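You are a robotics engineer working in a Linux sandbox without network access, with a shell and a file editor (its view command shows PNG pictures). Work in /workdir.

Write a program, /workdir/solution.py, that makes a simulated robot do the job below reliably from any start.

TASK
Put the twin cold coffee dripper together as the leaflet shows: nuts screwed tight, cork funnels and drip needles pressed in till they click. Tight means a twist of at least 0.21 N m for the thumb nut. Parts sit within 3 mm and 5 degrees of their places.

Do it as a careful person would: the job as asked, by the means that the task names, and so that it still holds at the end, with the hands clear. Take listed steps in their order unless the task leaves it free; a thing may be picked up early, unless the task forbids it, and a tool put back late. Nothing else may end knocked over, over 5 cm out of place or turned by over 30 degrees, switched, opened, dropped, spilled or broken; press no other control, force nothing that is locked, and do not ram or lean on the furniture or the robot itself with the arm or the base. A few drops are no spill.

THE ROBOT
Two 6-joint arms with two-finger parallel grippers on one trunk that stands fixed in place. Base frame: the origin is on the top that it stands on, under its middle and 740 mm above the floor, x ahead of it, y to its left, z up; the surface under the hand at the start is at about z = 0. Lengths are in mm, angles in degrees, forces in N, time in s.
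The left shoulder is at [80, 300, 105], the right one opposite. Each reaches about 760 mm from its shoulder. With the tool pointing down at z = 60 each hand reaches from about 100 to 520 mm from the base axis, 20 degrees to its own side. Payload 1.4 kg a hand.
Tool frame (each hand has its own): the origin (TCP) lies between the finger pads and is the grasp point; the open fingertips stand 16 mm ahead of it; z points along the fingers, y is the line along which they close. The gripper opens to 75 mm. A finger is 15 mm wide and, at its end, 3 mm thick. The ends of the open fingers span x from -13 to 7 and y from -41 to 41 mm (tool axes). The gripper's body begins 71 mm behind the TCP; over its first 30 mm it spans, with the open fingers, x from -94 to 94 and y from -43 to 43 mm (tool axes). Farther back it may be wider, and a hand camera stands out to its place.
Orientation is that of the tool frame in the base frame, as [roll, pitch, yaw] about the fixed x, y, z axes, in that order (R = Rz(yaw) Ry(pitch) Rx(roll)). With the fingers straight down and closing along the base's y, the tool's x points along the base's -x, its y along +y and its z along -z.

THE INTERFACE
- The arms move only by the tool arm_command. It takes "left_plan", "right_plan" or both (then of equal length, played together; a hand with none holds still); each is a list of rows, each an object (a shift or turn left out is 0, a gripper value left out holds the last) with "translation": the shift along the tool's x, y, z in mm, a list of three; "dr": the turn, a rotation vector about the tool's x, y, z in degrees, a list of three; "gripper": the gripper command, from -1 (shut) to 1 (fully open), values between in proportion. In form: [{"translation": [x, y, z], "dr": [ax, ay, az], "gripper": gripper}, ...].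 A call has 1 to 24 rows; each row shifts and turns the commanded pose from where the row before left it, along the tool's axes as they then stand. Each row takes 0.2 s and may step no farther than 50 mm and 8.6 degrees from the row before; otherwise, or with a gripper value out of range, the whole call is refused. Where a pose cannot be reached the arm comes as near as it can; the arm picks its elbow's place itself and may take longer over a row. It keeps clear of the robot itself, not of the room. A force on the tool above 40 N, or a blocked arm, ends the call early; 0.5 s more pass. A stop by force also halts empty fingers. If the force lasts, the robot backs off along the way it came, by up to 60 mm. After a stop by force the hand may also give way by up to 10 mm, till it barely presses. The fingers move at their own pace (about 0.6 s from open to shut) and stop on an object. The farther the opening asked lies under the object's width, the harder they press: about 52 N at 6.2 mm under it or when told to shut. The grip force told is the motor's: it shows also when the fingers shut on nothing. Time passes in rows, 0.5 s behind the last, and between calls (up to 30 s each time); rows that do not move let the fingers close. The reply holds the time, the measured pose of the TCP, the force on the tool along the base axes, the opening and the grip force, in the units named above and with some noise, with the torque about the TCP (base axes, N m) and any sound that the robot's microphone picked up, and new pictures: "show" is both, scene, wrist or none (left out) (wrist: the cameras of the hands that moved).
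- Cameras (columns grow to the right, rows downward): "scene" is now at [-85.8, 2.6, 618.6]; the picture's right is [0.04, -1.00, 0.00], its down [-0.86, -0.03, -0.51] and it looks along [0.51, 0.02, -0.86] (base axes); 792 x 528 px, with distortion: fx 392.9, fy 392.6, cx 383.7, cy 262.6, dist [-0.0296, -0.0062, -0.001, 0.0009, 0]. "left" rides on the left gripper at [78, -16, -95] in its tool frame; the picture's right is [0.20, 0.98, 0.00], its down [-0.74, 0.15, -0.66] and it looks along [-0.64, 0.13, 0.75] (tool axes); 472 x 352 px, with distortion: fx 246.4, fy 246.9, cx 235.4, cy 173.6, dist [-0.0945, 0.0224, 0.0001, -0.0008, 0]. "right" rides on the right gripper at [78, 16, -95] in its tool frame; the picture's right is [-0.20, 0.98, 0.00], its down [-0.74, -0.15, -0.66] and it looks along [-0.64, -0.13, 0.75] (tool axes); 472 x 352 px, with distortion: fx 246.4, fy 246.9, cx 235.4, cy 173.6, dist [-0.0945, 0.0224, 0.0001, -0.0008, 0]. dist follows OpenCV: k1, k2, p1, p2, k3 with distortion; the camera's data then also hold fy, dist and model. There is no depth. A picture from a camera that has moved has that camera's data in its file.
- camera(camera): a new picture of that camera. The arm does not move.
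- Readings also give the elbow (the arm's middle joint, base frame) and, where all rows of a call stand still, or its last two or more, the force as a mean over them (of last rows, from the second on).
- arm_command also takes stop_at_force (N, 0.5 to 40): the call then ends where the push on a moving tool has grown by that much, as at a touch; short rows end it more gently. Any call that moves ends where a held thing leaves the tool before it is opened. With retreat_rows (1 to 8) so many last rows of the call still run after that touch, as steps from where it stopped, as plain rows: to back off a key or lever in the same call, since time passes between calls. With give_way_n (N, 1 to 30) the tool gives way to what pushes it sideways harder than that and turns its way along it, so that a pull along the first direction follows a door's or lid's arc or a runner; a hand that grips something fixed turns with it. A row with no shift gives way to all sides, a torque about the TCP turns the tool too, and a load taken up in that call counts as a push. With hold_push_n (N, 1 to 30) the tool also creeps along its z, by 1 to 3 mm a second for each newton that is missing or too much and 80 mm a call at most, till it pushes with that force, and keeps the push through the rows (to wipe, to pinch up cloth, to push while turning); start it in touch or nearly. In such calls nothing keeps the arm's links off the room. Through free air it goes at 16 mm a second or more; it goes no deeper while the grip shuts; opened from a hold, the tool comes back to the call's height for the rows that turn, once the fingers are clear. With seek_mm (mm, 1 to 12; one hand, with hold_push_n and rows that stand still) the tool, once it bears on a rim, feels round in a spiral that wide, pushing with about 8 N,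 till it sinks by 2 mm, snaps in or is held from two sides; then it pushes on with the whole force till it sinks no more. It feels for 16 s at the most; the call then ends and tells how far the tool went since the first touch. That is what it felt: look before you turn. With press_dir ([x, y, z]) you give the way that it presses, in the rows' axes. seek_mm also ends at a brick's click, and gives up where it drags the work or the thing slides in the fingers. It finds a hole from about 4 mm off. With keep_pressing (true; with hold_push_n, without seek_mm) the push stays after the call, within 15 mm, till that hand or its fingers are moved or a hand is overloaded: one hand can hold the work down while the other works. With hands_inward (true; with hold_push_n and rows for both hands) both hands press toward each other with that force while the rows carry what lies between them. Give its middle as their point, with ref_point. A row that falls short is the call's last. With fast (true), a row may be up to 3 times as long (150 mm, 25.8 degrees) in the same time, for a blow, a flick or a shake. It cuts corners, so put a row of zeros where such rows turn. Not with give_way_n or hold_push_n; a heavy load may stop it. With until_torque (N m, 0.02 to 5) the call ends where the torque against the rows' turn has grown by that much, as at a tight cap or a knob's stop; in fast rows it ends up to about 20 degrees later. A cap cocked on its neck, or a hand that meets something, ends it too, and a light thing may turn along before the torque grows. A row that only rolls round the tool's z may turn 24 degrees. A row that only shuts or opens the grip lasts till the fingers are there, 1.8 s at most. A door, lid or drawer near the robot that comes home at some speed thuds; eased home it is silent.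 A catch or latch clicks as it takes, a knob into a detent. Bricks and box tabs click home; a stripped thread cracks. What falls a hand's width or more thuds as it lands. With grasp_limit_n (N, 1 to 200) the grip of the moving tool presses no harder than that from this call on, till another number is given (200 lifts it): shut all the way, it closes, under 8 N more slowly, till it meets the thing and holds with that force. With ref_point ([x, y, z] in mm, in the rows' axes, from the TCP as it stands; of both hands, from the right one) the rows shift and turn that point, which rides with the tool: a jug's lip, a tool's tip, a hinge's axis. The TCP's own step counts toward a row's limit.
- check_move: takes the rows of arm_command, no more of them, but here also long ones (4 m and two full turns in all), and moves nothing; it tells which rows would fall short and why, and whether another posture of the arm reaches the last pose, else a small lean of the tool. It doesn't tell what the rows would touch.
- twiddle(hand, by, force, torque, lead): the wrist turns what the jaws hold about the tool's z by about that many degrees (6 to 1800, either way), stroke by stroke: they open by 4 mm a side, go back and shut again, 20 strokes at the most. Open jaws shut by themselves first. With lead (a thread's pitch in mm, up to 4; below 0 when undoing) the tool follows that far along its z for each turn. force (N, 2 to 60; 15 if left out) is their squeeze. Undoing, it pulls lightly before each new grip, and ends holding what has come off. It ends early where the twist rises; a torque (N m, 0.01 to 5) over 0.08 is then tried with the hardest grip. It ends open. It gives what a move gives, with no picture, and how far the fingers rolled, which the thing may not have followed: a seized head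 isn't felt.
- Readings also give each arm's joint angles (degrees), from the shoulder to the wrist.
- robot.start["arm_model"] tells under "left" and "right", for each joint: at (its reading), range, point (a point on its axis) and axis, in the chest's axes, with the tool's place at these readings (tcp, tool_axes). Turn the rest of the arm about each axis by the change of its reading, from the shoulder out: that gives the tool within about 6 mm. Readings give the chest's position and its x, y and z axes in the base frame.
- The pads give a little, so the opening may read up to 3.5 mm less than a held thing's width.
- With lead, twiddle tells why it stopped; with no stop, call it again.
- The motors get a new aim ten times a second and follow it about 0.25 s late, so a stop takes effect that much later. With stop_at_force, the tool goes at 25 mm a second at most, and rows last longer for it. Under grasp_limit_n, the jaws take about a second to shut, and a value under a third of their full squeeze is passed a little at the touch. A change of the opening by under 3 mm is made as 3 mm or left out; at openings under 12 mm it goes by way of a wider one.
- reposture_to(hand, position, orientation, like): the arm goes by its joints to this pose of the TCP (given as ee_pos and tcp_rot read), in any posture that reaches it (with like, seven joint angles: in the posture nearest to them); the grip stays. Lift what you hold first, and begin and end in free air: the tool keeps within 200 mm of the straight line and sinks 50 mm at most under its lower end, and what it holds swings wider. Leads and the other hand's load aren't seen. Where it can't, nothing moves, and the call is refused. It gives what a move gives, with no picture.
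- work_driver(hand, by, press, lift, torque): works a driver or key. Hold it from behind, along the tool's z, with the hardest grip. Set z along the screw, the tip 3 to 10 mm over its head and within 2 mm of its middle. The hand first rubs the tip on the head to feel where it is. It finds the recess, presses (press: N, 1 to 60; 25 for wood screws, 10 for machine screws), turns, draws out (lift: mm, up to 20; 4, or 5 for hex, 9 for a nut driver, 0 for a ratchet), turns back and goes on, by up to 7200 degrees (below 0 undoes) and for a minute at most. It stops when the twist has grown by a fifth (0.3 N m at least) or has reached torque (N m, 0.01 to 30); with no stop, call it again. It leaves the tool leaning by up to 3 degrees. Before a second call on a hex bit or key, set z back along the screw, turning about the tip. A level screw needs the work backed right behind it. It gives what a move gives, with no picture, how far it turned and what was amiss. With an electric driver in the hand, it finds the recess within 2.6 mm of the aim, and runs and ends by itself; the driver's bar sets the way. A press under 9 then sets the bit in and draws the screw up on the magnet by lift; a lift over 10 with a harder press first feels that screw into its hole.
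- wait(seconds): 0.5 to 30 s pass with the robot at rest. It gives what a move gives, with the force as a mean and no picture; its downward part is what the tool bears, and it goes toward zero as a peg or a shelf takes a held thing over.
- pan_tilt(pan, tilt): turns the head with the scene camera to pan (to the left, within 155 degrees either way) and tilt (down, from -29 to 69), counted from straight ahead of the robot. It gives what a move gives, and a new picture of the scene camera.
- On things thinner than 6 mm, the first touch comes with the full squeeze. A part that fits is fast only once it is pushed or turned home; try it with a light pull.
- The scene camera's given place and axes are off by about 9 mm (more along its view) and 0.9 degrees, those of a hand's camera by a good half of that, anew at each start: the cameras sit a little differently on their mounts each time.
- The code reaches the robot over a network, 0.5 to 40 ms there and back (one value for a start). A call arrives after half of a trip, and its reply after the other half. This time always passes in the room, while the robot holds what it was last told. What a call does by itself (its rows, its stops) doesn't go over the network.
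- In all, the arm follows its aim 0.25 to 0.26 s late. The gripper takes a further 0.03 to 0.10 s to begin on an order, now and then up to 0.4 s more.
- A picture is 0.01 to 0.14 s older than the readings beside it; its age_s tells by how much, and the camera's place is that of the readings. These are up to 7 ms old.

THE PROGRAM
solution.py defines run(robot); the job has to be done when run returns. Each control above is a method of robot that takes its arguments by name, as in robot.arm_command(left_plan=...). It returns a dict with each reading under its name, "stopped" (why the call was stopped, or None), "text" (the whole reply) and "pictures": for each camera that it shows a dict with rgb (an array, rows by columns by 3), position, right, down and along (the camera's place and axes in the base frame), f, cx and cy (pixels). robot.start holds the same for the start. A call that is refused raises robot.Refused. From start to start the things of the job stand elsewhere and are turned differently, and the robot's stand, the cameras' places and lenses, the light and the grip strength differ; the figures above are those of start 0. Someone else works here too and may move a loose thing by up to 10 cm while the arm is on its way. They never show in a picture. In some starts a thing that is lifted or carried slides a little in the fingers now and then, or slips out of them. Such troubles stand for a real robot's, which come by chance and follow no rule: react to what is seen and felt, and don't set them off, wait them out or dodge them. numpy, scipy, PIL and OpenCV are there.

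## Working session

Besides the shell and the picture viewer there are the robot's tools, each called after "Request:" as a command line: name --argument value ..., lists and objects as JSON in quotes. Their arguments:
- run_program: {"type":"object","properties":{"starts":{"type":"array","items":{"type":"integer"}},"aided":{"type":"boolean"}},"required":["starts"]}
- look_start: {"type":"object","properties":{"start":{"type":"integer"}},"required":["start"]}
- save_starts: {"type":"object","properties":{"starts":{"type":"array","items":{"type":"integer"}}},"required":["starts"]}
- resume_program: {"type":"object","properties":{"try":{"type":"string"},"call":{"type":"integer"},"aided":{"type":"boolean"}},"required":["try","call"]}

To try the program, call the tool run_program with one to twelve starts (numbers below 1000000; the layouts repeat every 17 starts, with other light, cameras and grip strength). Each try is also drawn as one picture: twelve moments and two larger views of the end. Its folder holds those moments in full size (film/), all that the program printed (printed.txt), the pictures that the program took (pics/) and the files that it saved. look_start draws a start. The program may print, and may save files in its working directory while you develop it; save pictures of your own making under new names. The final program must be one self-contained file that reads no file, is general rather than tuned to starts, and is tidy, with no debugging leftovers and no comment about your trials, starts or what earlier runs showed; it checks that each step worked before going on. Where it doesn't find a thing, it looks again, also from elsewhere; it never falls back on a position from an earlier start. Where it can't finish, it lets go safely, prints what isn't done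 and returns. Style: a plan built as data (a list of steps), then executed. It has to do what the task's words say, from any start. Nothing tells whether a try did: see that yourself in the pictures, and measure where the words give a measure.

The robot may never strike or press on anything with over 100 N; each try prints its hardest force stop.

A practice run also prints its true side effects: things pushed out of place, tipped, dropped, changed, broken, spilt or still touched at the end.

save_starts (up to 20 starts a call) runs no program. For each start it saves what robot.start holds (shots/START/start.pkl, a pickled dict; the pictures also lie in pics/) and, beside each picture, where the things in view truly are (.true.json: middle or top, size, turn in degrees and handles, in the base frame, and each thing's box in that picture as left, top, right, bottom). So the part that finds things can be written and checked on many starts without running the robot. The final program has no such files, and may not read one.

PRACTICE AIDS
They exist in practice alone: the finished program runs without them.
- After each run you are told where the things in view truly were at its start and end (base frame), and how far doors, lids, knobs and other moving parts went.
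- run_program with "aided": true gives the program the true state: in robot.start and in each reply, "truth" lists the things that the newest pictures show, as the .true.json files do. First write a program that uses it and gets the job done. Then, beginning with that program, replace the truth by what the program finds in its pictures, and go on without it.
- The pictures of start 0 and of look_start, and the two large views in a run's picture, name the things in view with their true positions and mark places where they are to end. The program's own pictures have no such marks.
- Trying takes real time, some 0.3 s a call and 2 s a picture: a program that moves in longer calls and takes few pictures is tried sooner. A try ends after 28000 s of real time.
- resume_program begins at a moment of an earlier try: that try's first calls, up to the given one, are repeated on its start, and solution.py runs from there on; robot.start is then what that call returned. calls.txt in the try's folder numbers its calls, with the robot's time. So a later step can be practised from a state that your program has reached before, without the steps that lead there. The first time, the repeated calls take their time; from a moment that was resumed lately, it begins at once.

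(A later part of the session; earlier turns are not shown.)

```bash
cd /workdir; wc -l src/*
```

```text
   142 src/a_geometry.py
   172 src/b_shapes.py
   265 src/c_vision.py
   398 src/d_arm.py
   193 src/e_finding.py
   275 src/f_survey.py
   149 src/g_grasping.py
   102 src/h_plan.py
   184 src/i_workplace.py
   512 src/j_job.py
    13 src/z_main.py
  2405 total
```

```bash
cd /workdir; cat src/a_*.py src/b_*.py
```

```text
from contextlib import suppress
from copy import copy
from dataclasses import dataclass, field, replace

import cv2
import numpy as np
from scipy import ndimage
from scipy.optimize import least_squares
from scipy.spatial.transform import Rotation

# ---------------------------------------------------------------------------
# Poses: 4 x 4 matrices, lengths in mm, angles in degrees
# ---------------------------------------------------------------------------
X, Y, Z = 0, 1, 2
UP = np.array([0.0, 0.0, 1.0])
norm = np.linalg.norm
inv = np.linalg.inv


def turn(axis, angle):
    """Rotation about a coordinate axis; an array of angles gives a stack of poses."""
    angle = np.radians(angle)
    pose = np.zeros(np.shape(angle) + (4, 4))
    i, j = (axis + 1) % 3, (axis + 2) % 3
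    pose[..., axis, axis] = pose[..., 3, 3] = 1
    pose[..., i, i] = pose[..., j, j] = np.cos(angle)
    pose[..., j, i] = np.sin(angle)
    pose[..., i, j] = -np.sin(angle)
    return pose


def shift(x=0.0, y=0.0, z=0.0):
    pose = np.eye(4)
    pose[:3, 3] = x, y, z
    return pose


def nudge(step, about=(0.0, 0.0, 0.0)):
    """Motion made of a shift (step[:3]) and a rotation vector (step[3:]) about a point."""
    pose = np.eye(4)
    pose[:3, :3] = cv2.Rodrigues(np.radians(np.asarray(step[3:], float)))[0]
    pose[:3, 3] = step[:3] + (about - pose[:3, :3] @ about)
    return pose


def rotation_vector(pose):
    return Rotation.from_matrix(pose[..., :3, :3]).as_rotvec(degrees=True)


def difference(goal, pose, about):
    """The step for nudge() that takes pose to goal."""
    motion = goal @ inv(pose)
    return np.r_[apply(motion, about) - about, rotation_vector(motion)]


def apply(pose, points):
    return np.asarray(points, float) @ pose[:3, :3].T + pose[:3, 3]


def blend(start, end, share):
    return nudge(share * difference(end, start, start[:3, 3]), start[:3, 3]) @ start


def standing(x, y, z=0.0, yaw=0.0):
    return shift(x, y, z) @ turn(Z, yaw)


def yaw_of(pose):
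    return float(np.degrees(np.arctan2(pose[1, 0], pose[0, 0])))


def heading_of(tool):
    return float(np.degrees(np.arctan2(-tool[0, 1], tool[1, 1])))


def tilt_of(pose):
    return float(np.degrees(np.arccos(np.clip(pose[2, 2], -1, 1))))


def wrap(angle, period=360.0):
    return (angle + period / 2) % period - period / 2


def tool_pose(point, heading, lean):
    """Fingers pointing down, leaning towards the heading, and closing level across it."""
    return shift(*point) @ turn(Z, heading) @ turn(Y, 180.0 - lean)


# ---------------------------------------------------------------------------
# Arm kinematics, in terms of what the motors read
# ---------------------------------------------------------------------------
SIDES = {"left": 1, "right": -1}
JOINT_RANGE = np.array([[-148, 148], [-88, 118], [22, 175], [-88, 88], [-88, 88], [-118, 118]], float)
JOINT_STIFFNESS = np.radians([80e3, 80e3, 80e3, 10e3, 10e3, 10e3])  # N mm per degree
JOINT_AXES = (Z, Y, Y, Y, X, Z)
LINKS = [shift(60, 0, 0), shift(20, 0, 105.1), shift(0, 0, 264), shift(-60, 0, 245), shift(0, 0, 74), shift()]
WRIST_TO_TCP = shift(44, 0, 166.3)
ARM_SPACING = 300.0


def link_poses(joints, side):
    """Poses of the six links and of the tool; joints may be a stack."""
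    pose, poses = shift(y=side * ARM_SPACING), []
    for k, (link, axis) in enumerate(zip(LINKS, JOINT_AXES)):
        pose = pose @ link @ turn(axis, joints[..., k])
        poses.append(pose)
    return poses + [pose @ WRIST_TO_TCP]


def inverse_kinematics(tool, side, slack=0.0):
    """Joint angles for a tool pose or a stack of them; NaN where the arm is too short by more than the slack."""
    wrist = (tool @ inv(WRIST_TO_TCP))[..., :3, 3] - [LINKS[0][0, 3], side * ARM_SPACING, 0]
    waist = np.degrees(np.arctan2(wrist[..., 1], wrist[..., 0]))
    rest = turn(Z, -waist) @ tool
    pitch = np.arctan2(rest[..., 0, 2], rest[..., 2, 2]) % (2 * np.pi)
    out = np.hypot(wrist[..., 0], wrist[..., 1]) - LINKS[1][0, 3] - LINKS[4][2, 3] * np.sin(pitch)
    high = wrist[..., 2] - LINKS[1][2, 3] - LINKS[4][2, 3] * np.cos(pitch)
    upper, fore = LINKS[2][2, 3], norm(LINKS[3][:3, 3])
    cosine = (out ** 2 + high ** 2 - upper ** 2 - fore ** 2) / (2 * upper * fore)
    bend = np.arccos(np.where(np.abs(cosine) <= 1 + slack, np.clip(cosine, -1, 1), np.nan))
    shoulder = np.arctan2(out, high) - np.arctan2(fore * np.sin(bend), upper + fore * np.cos(bend))
    elbow = bend - np.arctan2(LINKS[3][0, 3], LINKS[3][2, 3])
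    swing = -np.arcsin(np.clip(rest[..., 1, 2], -1, 1))
    roll = np.arctan2(rest[..., 1, 0], rest[..., 1, 1])
    return np.degrees(np.stack([np.radians(waist), shoulder, elbow, pitch - shoulder - elbow, swing, roll], -1))


def joint_margin(joints):
    """Degrees left to the nearest joint limit; below zero where there is no solution or the wrist is over the arm's foot."""
    margin = np.minimum(joints - JOINT_RANGE[:, 0], JOINT_RANGE[:, 1] - joints).min(-1)
    upper, fore, hand = np.moveaxis(np.radians(np.cumsum(joints[..., 1:4], -1)), -1, 0)
    wrist_out = 20 + 264 * np.sin(upper) + 245 * np.sin(fore) - 60 * np.cos(fore) + 74 * np.sin(hand)
    return np.nan_to_num(np.minimum(margin, (wrist_out - 45) / 3), nan=-99.0)


def weight_torques(joints):
    """Rough torques (N m) that the arm's own weight puts on its joints."""
    upper, fore, hand = np.moveaxis(np.radians(np.cumsum(joints[..., 1:4], -1)), -1, 0)
    swing = np.radians(joints[..., 4])
    wrist = (0.95 + 0.49 * np.cos(swing)) * np.sin(hand)
    elbow = wrist + 4.66 * np.sin(fore) - 1.39 * np.cos(fore)
    return np.stack([0 * wrist, elbow + 8.16 * np.sin(upper), elbow, wrist, 0.49 * np.sin(swing) * np.cos(hand), 0 * wrist], -1)


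# ---------------------------------------------------------------------------
# The shapes of the kit, each in its own frame with z = 0 at its foot
# ---------------------------------------------------------------------------
@dataclass(frozen=True)
class Round:
    """An upright cylinder or tube; a ring where bottom and top are equal."""
    radius: float
    bottom: float
    top: float
    bore: float = 0.0
    y: float = 0.0

    def lines(self, eye, spacing):
        thin = self.bore and self.radius - self.bore < spacing  # the rim shows as one edge
        lines = []
        for radius, z in {(self.radius, self.bottom), (0 if thin else self.radius, self.top), (self.bore, self.top)}:
            if radius:
                a = np.linspace(0, 2 * np.pi, max(10, int(2 * np.pi * radius / spacing)), endpoint=False)
                lines.append(np.c_[radius * np.cos(a), self.y + radius * np.sin(a), 0 * a + z, -np.sin(a), np.cos(a), 0 * a])
        towards = np.arctan2(eye[1] - self.y, eye[0])
        half = np.arccos(min(1.0, self.radius / max(1e-6, np.hypot(eye[0], eye[1] - self.y))))
        for a in (towards - half, towards + half):
            x, y = self.radius * np.cos(a), self.y + self.radius * np.sin(a)
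            lines.append(segment((x, y, self.bottom), (x, y, self.top), spacing))
        return lines

    def crossing(self, start, way, inset):
        """Where along start + t * way a ray is within the outline seen from above."""
        flat = start[:, :2] - [0, self.y]
        a, b = (way[:, :2] ** 2).sum(1), (flat * way[:, :2]).sum(1)
        root = np.sqrt(np.maximum(b * b - a * ((flat ** 2).sum(1) - (self.radius - inset) ** 2), 0))
        return (-b - root) / a, (-b + root) / a

    def side_distance(self, points):
        radial = np.hypot(points[..., 0], points[..., 1] - self.y)
        return np.maximum(radial - self.radius, self.bore - radial) if self.bore else radial - self.radius


@dataclass(frozen=True)
class Block:
    """A box given by its half lengths; a rectangle where bottom and top are equal."""
    half_x: float
    half_y: float
    bottom: float
    top: float
    y: float = 0.0

    def lines(self, eye, spacing):
        corners = [(i * self.half_x, self.y + j * self.half_y) for i, j in ((1, 1), (-1, 1), (-1, -1), (1, -1))]
        lines = []
        for a, b in zip(corners, corners[1:] + corners[:1]):
            lines += [segment((*a, z), (*b, z), spacing) for z in {self.bottom, self.top}]
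            lines.append(segment((*a, self.bottom), (*a, self.top), spacing))
        return lines

    def crossing(self, start, way, inset):
        flat, half = start[:, :2] - [0, self.y], np.array([self.half_x, self.half_y]) - inset
        a, b = (-half - flat) / way[:, :2], (half - flat) / way[:, :2]
        return np.minimum(a, b).max(1), np.maximum(a, b).min(1)

    def side_distance(self, points):
        return corner_distance(np.abs(points[..., 0]) - self.half_x, np.abs(points[..., 1] - self.y) - self.half_y)


def segment(start, end, spacing):
    """Points along a straight edge, each followed by the edge's direction."""
    start, way = np.asarray(start, float), np.subtract(end, start)
    count = int(norm(way) / spacing)
    points = start + way * ((np.arange(count) + 0.5) / max(count, 1))[:, None]
    return np.c_[points, np.tile(way / max(norm(way), 1e-9), (count, 1))]


def corner_distance(a, b):
    return np.hypot(np.maximum(a, 0), np.maximum(b, 0)) + np.minimum(np.maximum(a, b), 0)


def both(shape):
    return [shape, replace(shape, y=-shape.y)]


class Shape:
    """Solids, and marks that only show as edges; surface points outline it for keeping clear."""

    def __init__(self, solids, marks=(), clear=False):
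        self.solids, self.marks, self.clear = solids, marks, clear
        self.height = max(solid.top for solid in solids)
        eyes = [np.array([x, y, 0.0]) for x, y in ((1e4, 0), (0, 1e4))]
        points = np.vstack([line[:, :3] for solid in solids for eye in eyes for line in solid.lines(eye, 12)])
        self.surface = points[np.unique(np.round(points / 8), axis=0, return_index=True)[1]]
        self.round = all(isinstance(solid, Round) for solid in solids)
        self.extent = norm(points, axis=1).max() + 12


STATION, POST = 50.0, 115.0  # distances of a flask and of a leg from the middle of the base
SHAPES = {
    "base": Shape([Block(55, 145, 0, 24)], both(Round(28.5, 24, 24, y=STATION)) + both(Block(28.5, 8.5, 24, 24, y=POST))),
    "leg rack": Shape([Block(37, 75, 0, 18)]),
    "needle rack": Shape([Block(15, 45, 0, 24)]),
    "shelf rest": Shape([Block(34, 112, 0, 12)]),
    "flask": Shape([Round(27, 0, 72)], clear=True),
    "cork": Shape([Round(28, 7.6, 16), Round(23, 0, 7.6)]),
    "leg": Shape([Block(27.6, 7.8, 0, 117.5), Round(2.8, 118, 144)]),
    "shelf": Shape([Block(29, 132, 0, 10)], both(Round(20, 10, 10, y=STATION)) + both(Round(4, 10, 10, y=POST))),
    "nut": Shape([Round(13.3, 0, 16)], [Round(3.1, 16, 16)]),
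    "cup": Shape([Round(27, 18, 68, 23.6), Round(16.2, 0, 18)]),
    "filter": Shape([Round(23, 1, 2.6), Round(2.3, 3, 46), Round(6, 46.5, 60)]),
    "tank": Shape([Round(28, 7, 95), Round(22.5, 0, 7)], clear=True),
    "needle": Shape([Round(6, 68, 88), Round(3, 0, 68), Round(8, 16, 19)]),
    "lid": Shape([Round(28, 7.5, 16, 8), Round(23.6, 0, 7.5, 8)]),
}


@dataclass(eq=False)
class Thing:
    kind: str
    pose: np.ndarray
    shape: Shape = None

    def __post_init__(self):
        self.shape = self.shape or SHAPES[self.kind]

    @property
    def foot(self):
        return self.pose[:3, 3]

    @property
    def middle(self):
        return apply(self.pose, UP * self.shape.height / 2)

    @property
    def upright(self):
        return tilt_of(self.pose) < 30

    @property
    def directed(self):
        """Whether it shows how the thing is turned on the table."""
        return not (self.shape.round and self.upright)

    def edges(self, eye, spacing):
        """Points on the edges that show from the eye, and the directions of the edges there."""
        local_eye = apply(inv(self.pose), eye)
        lines = np.vstack([line for piece in [*self.shape.solids, *self.shape.marks] for line in piece.lines(local_eye, spacing)])
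        points, directions = apply(self.pose, lines[:, :3]), lines[:, 3:] @ self.pose[:3, :3].T
        shown = ~self.hides(points, eye)
        return points[shown], directions[shown]

    def near_sight(self, points, eye):
        """A quick test of whether the thing could stand between the eye and any of the points."""
        way = points - eye
        share = np.clip(way @ (self.foot - eye) / (way * way).sum(1), 0, 1)
        return norm(eye + way * share[:, None] - self.foot, axis=1).min() < self.shape.extent

    def hides(self, points, eye, inset=0.3):
        start = apply(inv(self.pose), points)
        way = apply(inv(self.pose), eye) - start
        way[np.abs(way) < 1e-9] = 1e-9
        hidden = np.zeros(len(points), bool)
        for solid in self.shape.solids:
            a, b = (solid.bottom + inset - start[:, 2]) / way[:, 2], (solid.top - inset - start[:, 2]) / way[:, 2]
            enter, leave = solid.crossing(start, way, inset)
            hidden |= np.maximum(np.maximum(np.minimum(a, b), enter), 0) < np.minimum(np.minimum(np.maximum(a, b), leave), 1)
        return hidden

    def near(self, points, reach):
        return np.abs(points - self.foot).max(-1) < self.shape.extent + reach

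    def distance(self, points):
        local = apply(inv(self.pose), points)
        height = local[..., 2]
        return np.min([corner_distance(s.side_distance(local), np.maximum(s.bottom - height, height - s.top)) for s in self.shape.solids], 0)
```

```bash
cd /workdir; cat src/c_*.py
```

```text
# ---------------------------------------------------------------------------
# Pictures, and fitting the edges of known shapes to them
# ---------------------------------------------------------------------------
class View:
    """One picture with the pose of the camera that took it, and what carried that camera."""

    def __init__(self, picture, carrier=None):
        self.rgb, self.carrier = picture["rgb"], carrier
        self.pose = shift(*picture["position"])
        self.pose[:3, :3] = Rotation.from_matrix(np.c_[picture["right"], picture["down"], picture["along"]]).as_matrix()
        self.reading = self.pose  # what the carrier needs to tell where its camera was
        self.focal = np.array([picture["f"], picture.get("fy", picture["f"])])
        self.centre = np.array([picture["cx"], picture["cy"]])
        self.distortion = np.asarray(picture.get("dist", np.zeros(5)), float)
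        self.masked = np.zeros(self.rgb.shape[:2], np.uint8)
        self.screen = np.zeros(4)  # a plane in the camera's frame, in front of which nothing is masked
        image = cv2.GaussianBlur(self.rgb.astype(np.float32), (0, 0), 0.6)
        self.take_edges(image, 10 / np.sqrt(cv2.GaussianBlur(image, (0, 0), 1.5) + 8))

    def take_edges(self, image, gain):
        """The gain evens out the picture's grain between light and shade."""
        self.gradient, self.gain = [cv2.Sobel(image, -1, dx, 1 - dx) / 8 for dx in (1, 0)], gain
        gx, gy = (gradient * gain for gradient in self.gradient)
        tensor = np.dstack([(gx * gx - gy * gy).mean(2), (2 * gx * gy).mean(2)])
        self.grain = tensor / (norm(tensor, axis=2, keepdims=True) + 4)  # edge directions, by twice their angle

    def suited_to(self, kind):
        """This view, or for the glass flask one whose edges are mostly those of its green tint."""
        if kind != "flask":
            return self
        levels, view = 20 * np.sqrt(self.rgb.astype(np.float32) + 8), copy(self)
        green = cv2.GaussianBlur(levels @ np.float32([-0.5, 1, -0.5]), (0, 0), 1.0)
        green = cv2.GaussianBlur(np.clip(green - np.median(green), -4, 7), (0, 0), 1.2)
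        image = np.dstack([8 * green, cv2.GaussianBlur(levels.mean(2), (0, 0), 0.6) / 2])
        view.take_edges(image, np.ones_like(image))
        return view

    @property
    def eye(self):
        return self.pose[:3, 3]

    def steepness(self, point):
        return (self.eye - point)[2] / norm(self.eye - point)

    def to_pixels(self, local):
        flat = local[..., :2] / np.maximum(local[..., 2:], 1e-3)
        x, y = flat[..., 0], flat[..., 1]
        r2 = np.minimum(x * x + y * y, 3)
        k1, k2, p1, p2 = self.distortion[:4]
        gain = 1 + r2 * (k1 + r2 * k2)
        bent = [x * gain + 2 * p1 * x * y + p2 * (r2 + 2 * x * x), y * gain + p1 * (r2 + 2 * y * y) + 2 * p2 * x * y]
        return np.stack(bent, -1) * self.focal + self.centre

    def project(self, points):
        return self.to_pixels(apply(inv(self.pose), points))

    def on_level(self, pixels, z):
        """Where the rays through the pixels meet a level plane; NaN where they do not."""
        matrix = np.array([[self.focal[0], 0, self.centre[0]], [0, self.focal[1], self.centre[1]], [0, 0, 1]])
        flat = cv2.undistortPoints(np.asarray(pixels, float).reshape(-1, 1, 2), matrix, self.distortion)[:, 0]
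        rays = np.c_[flat, np.ones(len(flat))] @ self.pose[:3, :3].T
        return self.eye + rays * ((z - self.eye[2]) / np.where(rays[:, 2] < -0.1, rays[:, 2], np.nan))[:, None]

    def pixel_grid(self, step):
        rows, columns = self.masked.shape
        return np.stack(np.meshgrid(np.arange(4, columns - 4, step), np.arange(4, rows - 4, step)), -1).reshape(-1, 2)

    def colours(self, things):
        """Lightness, red over green and green over blue as logarithms, counted from the table's own colour."""
        red, green, blue = cv2.split(np.log(cv2.GaussianBlur(self.rgb.astype(np.float32), (0, 0), 0.8) + 6))
        colours = np.dstack([(red + green + blue) / 3, red - green, green - blue])
        spots = self.on_level(self.pixel_grid(12), 0)
        spots = spots[on_table(spots)]
        spots = spots[self.unhidden(spots, things)]
        seen = sample(colours, self.project(spots)) if len(spots) > 20 else colours[::12, ::12].reshape(-1, 3)
        greyest = seen[np.argsort(norm(seen[:, 1:], axis=1))[:int(0.7 * len(seen))]]
        return colours - np.median(seen[norm(seen[:, 1:] - np.median(greyest[:, 1:], 0), axis=1) < 0.08], 0)

    def spots(self, points):
        """The pixels of points, and which of them fall within the picture and not on a masked part of it."""
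        local = apply(inv(self.pose), points)
        pixels = self.to_pixels(local)
        inside = (local[..., 2] > 20) & ((pixels > 3) & (pixels < np.array(self.rgb.shape[1::-1]) - 4)).all(-1)
        index = np.where(inside[..., None], pixels + 0.5, 0).astype(int)
        return pixels, inside & ((self.masked[index[..., 1], index[..., 0]] == 0) | (local @ self.screen[:3] + self.screen[3] > 0))

    def shows(self, points):
        return self.spots(points)[1]

    def unhidden(self, points, things):
        keep = self.shows(points)
        for thing in things:
            if keep.any() and thing.near_sight(points[keep], self.eye):
                keep[keep] = ~thing.hides(points[keep], self.eye)
        return keep

    def mask_balls(self, balls):
        local = apply(inv(self.pose), balls[:, :3])
        around = np.array([[np.cos(a), np.sin(a), 0] for a in np.arange(0, 2 * np.pi, 0.5)])
        for centre, radius in zip(local, balls[:, 3]):
            if centre[2] > radius + 20:
                facing = Rotation.align_vectors(centre[None], UP[None])[0].apply(around)
                self.mask_hull(apply(self.pose, centre + radius * facing), 1)

    def mask_hull(self, points, margin):
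        hull = cv2.convexHull(np.clip(self.project(points), -2e4, 2e4).round().astype(np.int32))
        cv2.fillConvexPoly(self.masked, hull, 1)
        cv2.polylines(self.masked, [hull], True, 1, 2 * margin + 1)

    def normals(self, points, directions):
        along = self.project(points + 0.2 * directions) - self.project(points)
        return along[..., ::-1] * [1, -1] / np.maximum(norm(along, axis=-1, keepdims=True), 1e-9)

    def contrast(self, pixels, normals, steps):
        """Strength of the edge across the normals at some steps along them, less what runs the other way."""
        pixels, normals = pixels[:, None], normals[:, None]
        gx, gy = (sample(image, pixels + normals * steps[:, None]) * sample(self.gain, pixels) for image in self.gradient)
        nx, ny = normals[..., :1], normals[..., 1:]
        across, along = (np.sqrt((g * g).mean(-1)) for g in (gx * nx + gy * ny, gx * ny - gy * nx))
        return across - 0.5 * along

    def visible_edges(self, thing, others, pixel_spacing=3.0):
        spacing = np.clip(pixel_spacing * norm(thing.foot - self.eye) / self.focal[0], 1.0, 12.0)
        points, directions = thing.edges(self.eye, spacing)
        keep = self.unhidden(points, [other for other in others if other is not thing])
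        return points[keep], directions[keep]

    def nearest_edges(self, points, normals, reach):
        """Offsets in pixels from the points to the nearest strong edges, and their strengths."""
        steps = np.arange(-reach - 0.5, reach + 0.6, 0.5)
        profile = self.contrast(self.project(points), normals, steps)
        peaks = (profile[:, 1:-1] >= profile[:, :-2]) & (profile[:, 1:-1] > profile[:, 2:])
        merit = peaks * np.minimum(profile[:, 1:-1], 12) * np.exp(-((steps[1:-1] / reach) ** 2))
        best, rows = merit.argmax(1) + 1, np.arange(len(points))
        before, top, after = (profile[rows, best + k] for k in (-1, 0, 1))
        offsets = steps[best] + 0.25 * (before - after) / np.minimum(before - 2 * top + after, -1e-6)
        return np.clip(offsets, -reach, reach), np.where(merit.max(1) > 0, top, 0)

    def evidence(self, points, directions, reach):
        """Normal equations for a small motion of the points in the camera's frame."""
        if not len(points):
            return np.zeros((6, 6)), np.zeros(6)
        normals = self.normals(points, directions)
        offsets, strengths = self.nearest_edges(points, normals, reach)
        local = apply(inv(self.pose), points)
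        pixels = self.to_pixels(local)
        slope = np.stack([((self.to_pixels(local + 0.01 * axis) - pixels) * normals).sum(1) / 0.01 for axis in np.eye(3)], 1)
        jacobian = np.c_[slope, np.radians(np.cross(local, slope))]
        weights = np.clip(strengths - FAINT_EDGE, 0, 3) / 3 / (1 + (offsets / max(0.4, reach / 3)) ** 2)
        return jacobian.T @ (jacobian * weights[:, None]), jacobian.T @ (weights * offsets)

    def agreement(self, thing, others, reach=1.0):
        """Share of the thing's visible edges that the picture bears out, and how many there are."""
        points, directions = self.visible_edges(thing, others)
        if not len(points):
            return 0.0, 0
        offsets, strengths = self.nearest_edges(points, self.normals(points, directions), reach + 1)
        return float(np.mean((np.abs(offsets) < reach) & (strengths > 2 * FAINT_EDGE))), len(points)

    def alignment(self, points, normals, grain=None):
        """From -1 to 1, how well the picture's edges run across the normals at each of a stack of point sets."""
        pixels, shown = self.spots(points)
        return shown * (sample(self.grain if grain is None else grain, pixels) * doubled(normals)).sum(-1)

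    def bears_out(self, thing, others):
        """From 0 to 1, how well a thing's edges match those of the picture in place and direction."""
        points, directions = self.visible_edges(thing, others)
        if not len(points):
            return 0.0
        return max(0.0, self.alignment(points, self.normals(points, directions)).mean()) * np.sqrt(self.agreement(thing, others)[0])

    def support(self, thing, others):
        """How many more points of a thing's edges the picture speaks for than against, allowing them a pixel's play."""
        points, directions = self.visible_edges(thing, others)
        normals, pixels = self.normals(points, directions), self.project(points)
        best = np.max([(sample(self.grain, pixels + step * normals) * doubled(normals)).sum(-1) for step in (-1.2, 0, 1.2)], 0)
        return (np.clip(1.3 * best, -0.3, 1) - 0.4).sum()

    def rate(self, points, directions, frame, steps, blur):
        """How well edge points lie on the blurred edges of the picture after each of some steps for nudge() in a frame."""
        grain = cv2.GaussianBlur(self.grain * ((self.masked == 0) | (blur < 1.2))[..., None], (0, 0), blur)
        normals, local, rates = self.normals(points, directions), apply(inv(frame), points), []
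        for some in np.array_split(steps, len(steps) // 200 + 1):
            turns = frame[:3, :3] @ Rotation.from_rotvec(some[:, 3:], degrees=True).as_matrix()
            moved = local @ turns.transpose(0, 2, 1) + apply(frame, some[:, :3])[:, None]
            rates.append(self.alignment(moved, normals, grain).sum(1))
        return np.concatenate(rates)


FAINT_EDGE = 0.7


def doubled(normals):
    return np.c_[normals[:, 0] ** 2 - normals[:, 1] ** 2, 2 * normals[:, 0] * normals[:, 1]]


def on_table(points):
    """Which points are over the part of the table that the arms can reach."""
    with np.errstate(invalid="ignore"):
        return (points[..., 0] > 0) & (points[..., 0] < 740) & (np.abs(points[..., 1]) < 820)


def sample(image, pixels):
    flat = np.ascontiguousarray(pixels, np.float32).reshape(-1, 2)
    padded = np.resize(flat, (len(flat) // 1024 + 1, 1024, 2))
    values = cv2.remap(image, padded, None, cv2.INTER_LINEAR, borderMode=cv2.BORDER_REPLICATE)
    return values.reshape(padded.shape[0] * 1024, -1)[:len(flat)].reshape(pixels.shape[:-1] + image.shape[2:])


def adjust(pairs, others, assign, spread, reaches, start=None):
    """Fit parameters so that things lie on their edges in the pictures.

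    pairs lists (view, thing); assign(values) sets the poses of both from the parameters,
    whose prior is zero with the given spread. Returns their values.
    """
    spread = np.asarray(spread, float)
    values = np.zeros(len(spread)) if start is None else np.array(start, float)

    def relative(trial):
        assign(trial)
        return inv([view.pose for view, thing in pairs]) @ [thing.pose for view, thing in pairs]

    for reach in reaches:
        back = inv(relative(values))
        motions = np.array([relative(values + 1e-3 * unit) @ back for unit in np.eye(len(values))])
        spin = np.degrees(motions[..., [2, 0, 1], [1, 2, 0]] - motions[..., [1, 2, 0], [2, 0, 1]]) / 2
        slopes = np.concatenate([motions[..., :3, 3], spin], -1) / 1e-3
        assign(values)
        matrix, vector = np.diag(spread ** -2), -values * spread ** -2
        for k, (view, thing) in enumerate(pairs):
            information, pull = view.evidence(*view.visible_edges(thing, others), reach)
            matrix += slopes[:, k] @ information @ slopes[:, k].T
            vector += slopes[:, k] @ pull
        values = values + np.linalg.solve(matrix, vector)
    assign(values)
    return values


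def best_step(views, things, others, frame, spread):
    """Search, from blurred to sharp, for the nudge() in a frame that puts the things' edges on those of the pictures."""
    edges = [np.vstack([np.hstack(view.visible_edges(thing, others, 5)) for thing in things]) for view in views]
    edges = [lines[::len(lines) // 350 + 1] for lines in edges]
    random, count = np.random.default_rng(0), min(2500, 12 ** np.count_nonzero(spread))
    steps = random.normal(size=(count, 6)) * spread
    for blur in (5, 4, 3, 2, 1.5, 1):
        rates = sum(view.rate(lines[:, :3], lines[:, 3:], frame, steps, blur) for view, lines in zip(views, edges))
        best = steps[np.argsort(-rates)[:10 + count // 100]]
        scatter = random.normal(size=(count // 4 + 30, len(best))) @ (best - best.mean(0)) * 0.6 / np.sqrt(len(best))
        jitter = random.normal(size=scatter.shape) * spread * 0.02 * blur
        steps = np.vstack([best, best[random.integers(len(best), size=len(scatter))] + scatter + jitter])
    return best[0] * (rates.max() > 0)


def align(views, things, others, frame, spread, reaches=(3, 2, 1.5, 1.5), search=False):
    """Move things together onto their edges. The spread is that of shifts and turns in a frame; the step made there is returned."""
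    poses, spread = [thing.pose for thing in things], np.asarray(spread, float)

    def assign(step):
        for thing, pose in zip(things, poses):
            thing.pose = frame @ nudge(step) @ inv(frame) @ pose

    start = best_step(views, things, others, frame, spread) if search else None
    return adjust([(view, thing) for view in views for thing in things], others, assign, np.maximum(spread, 1e-3), reaches, start)
```

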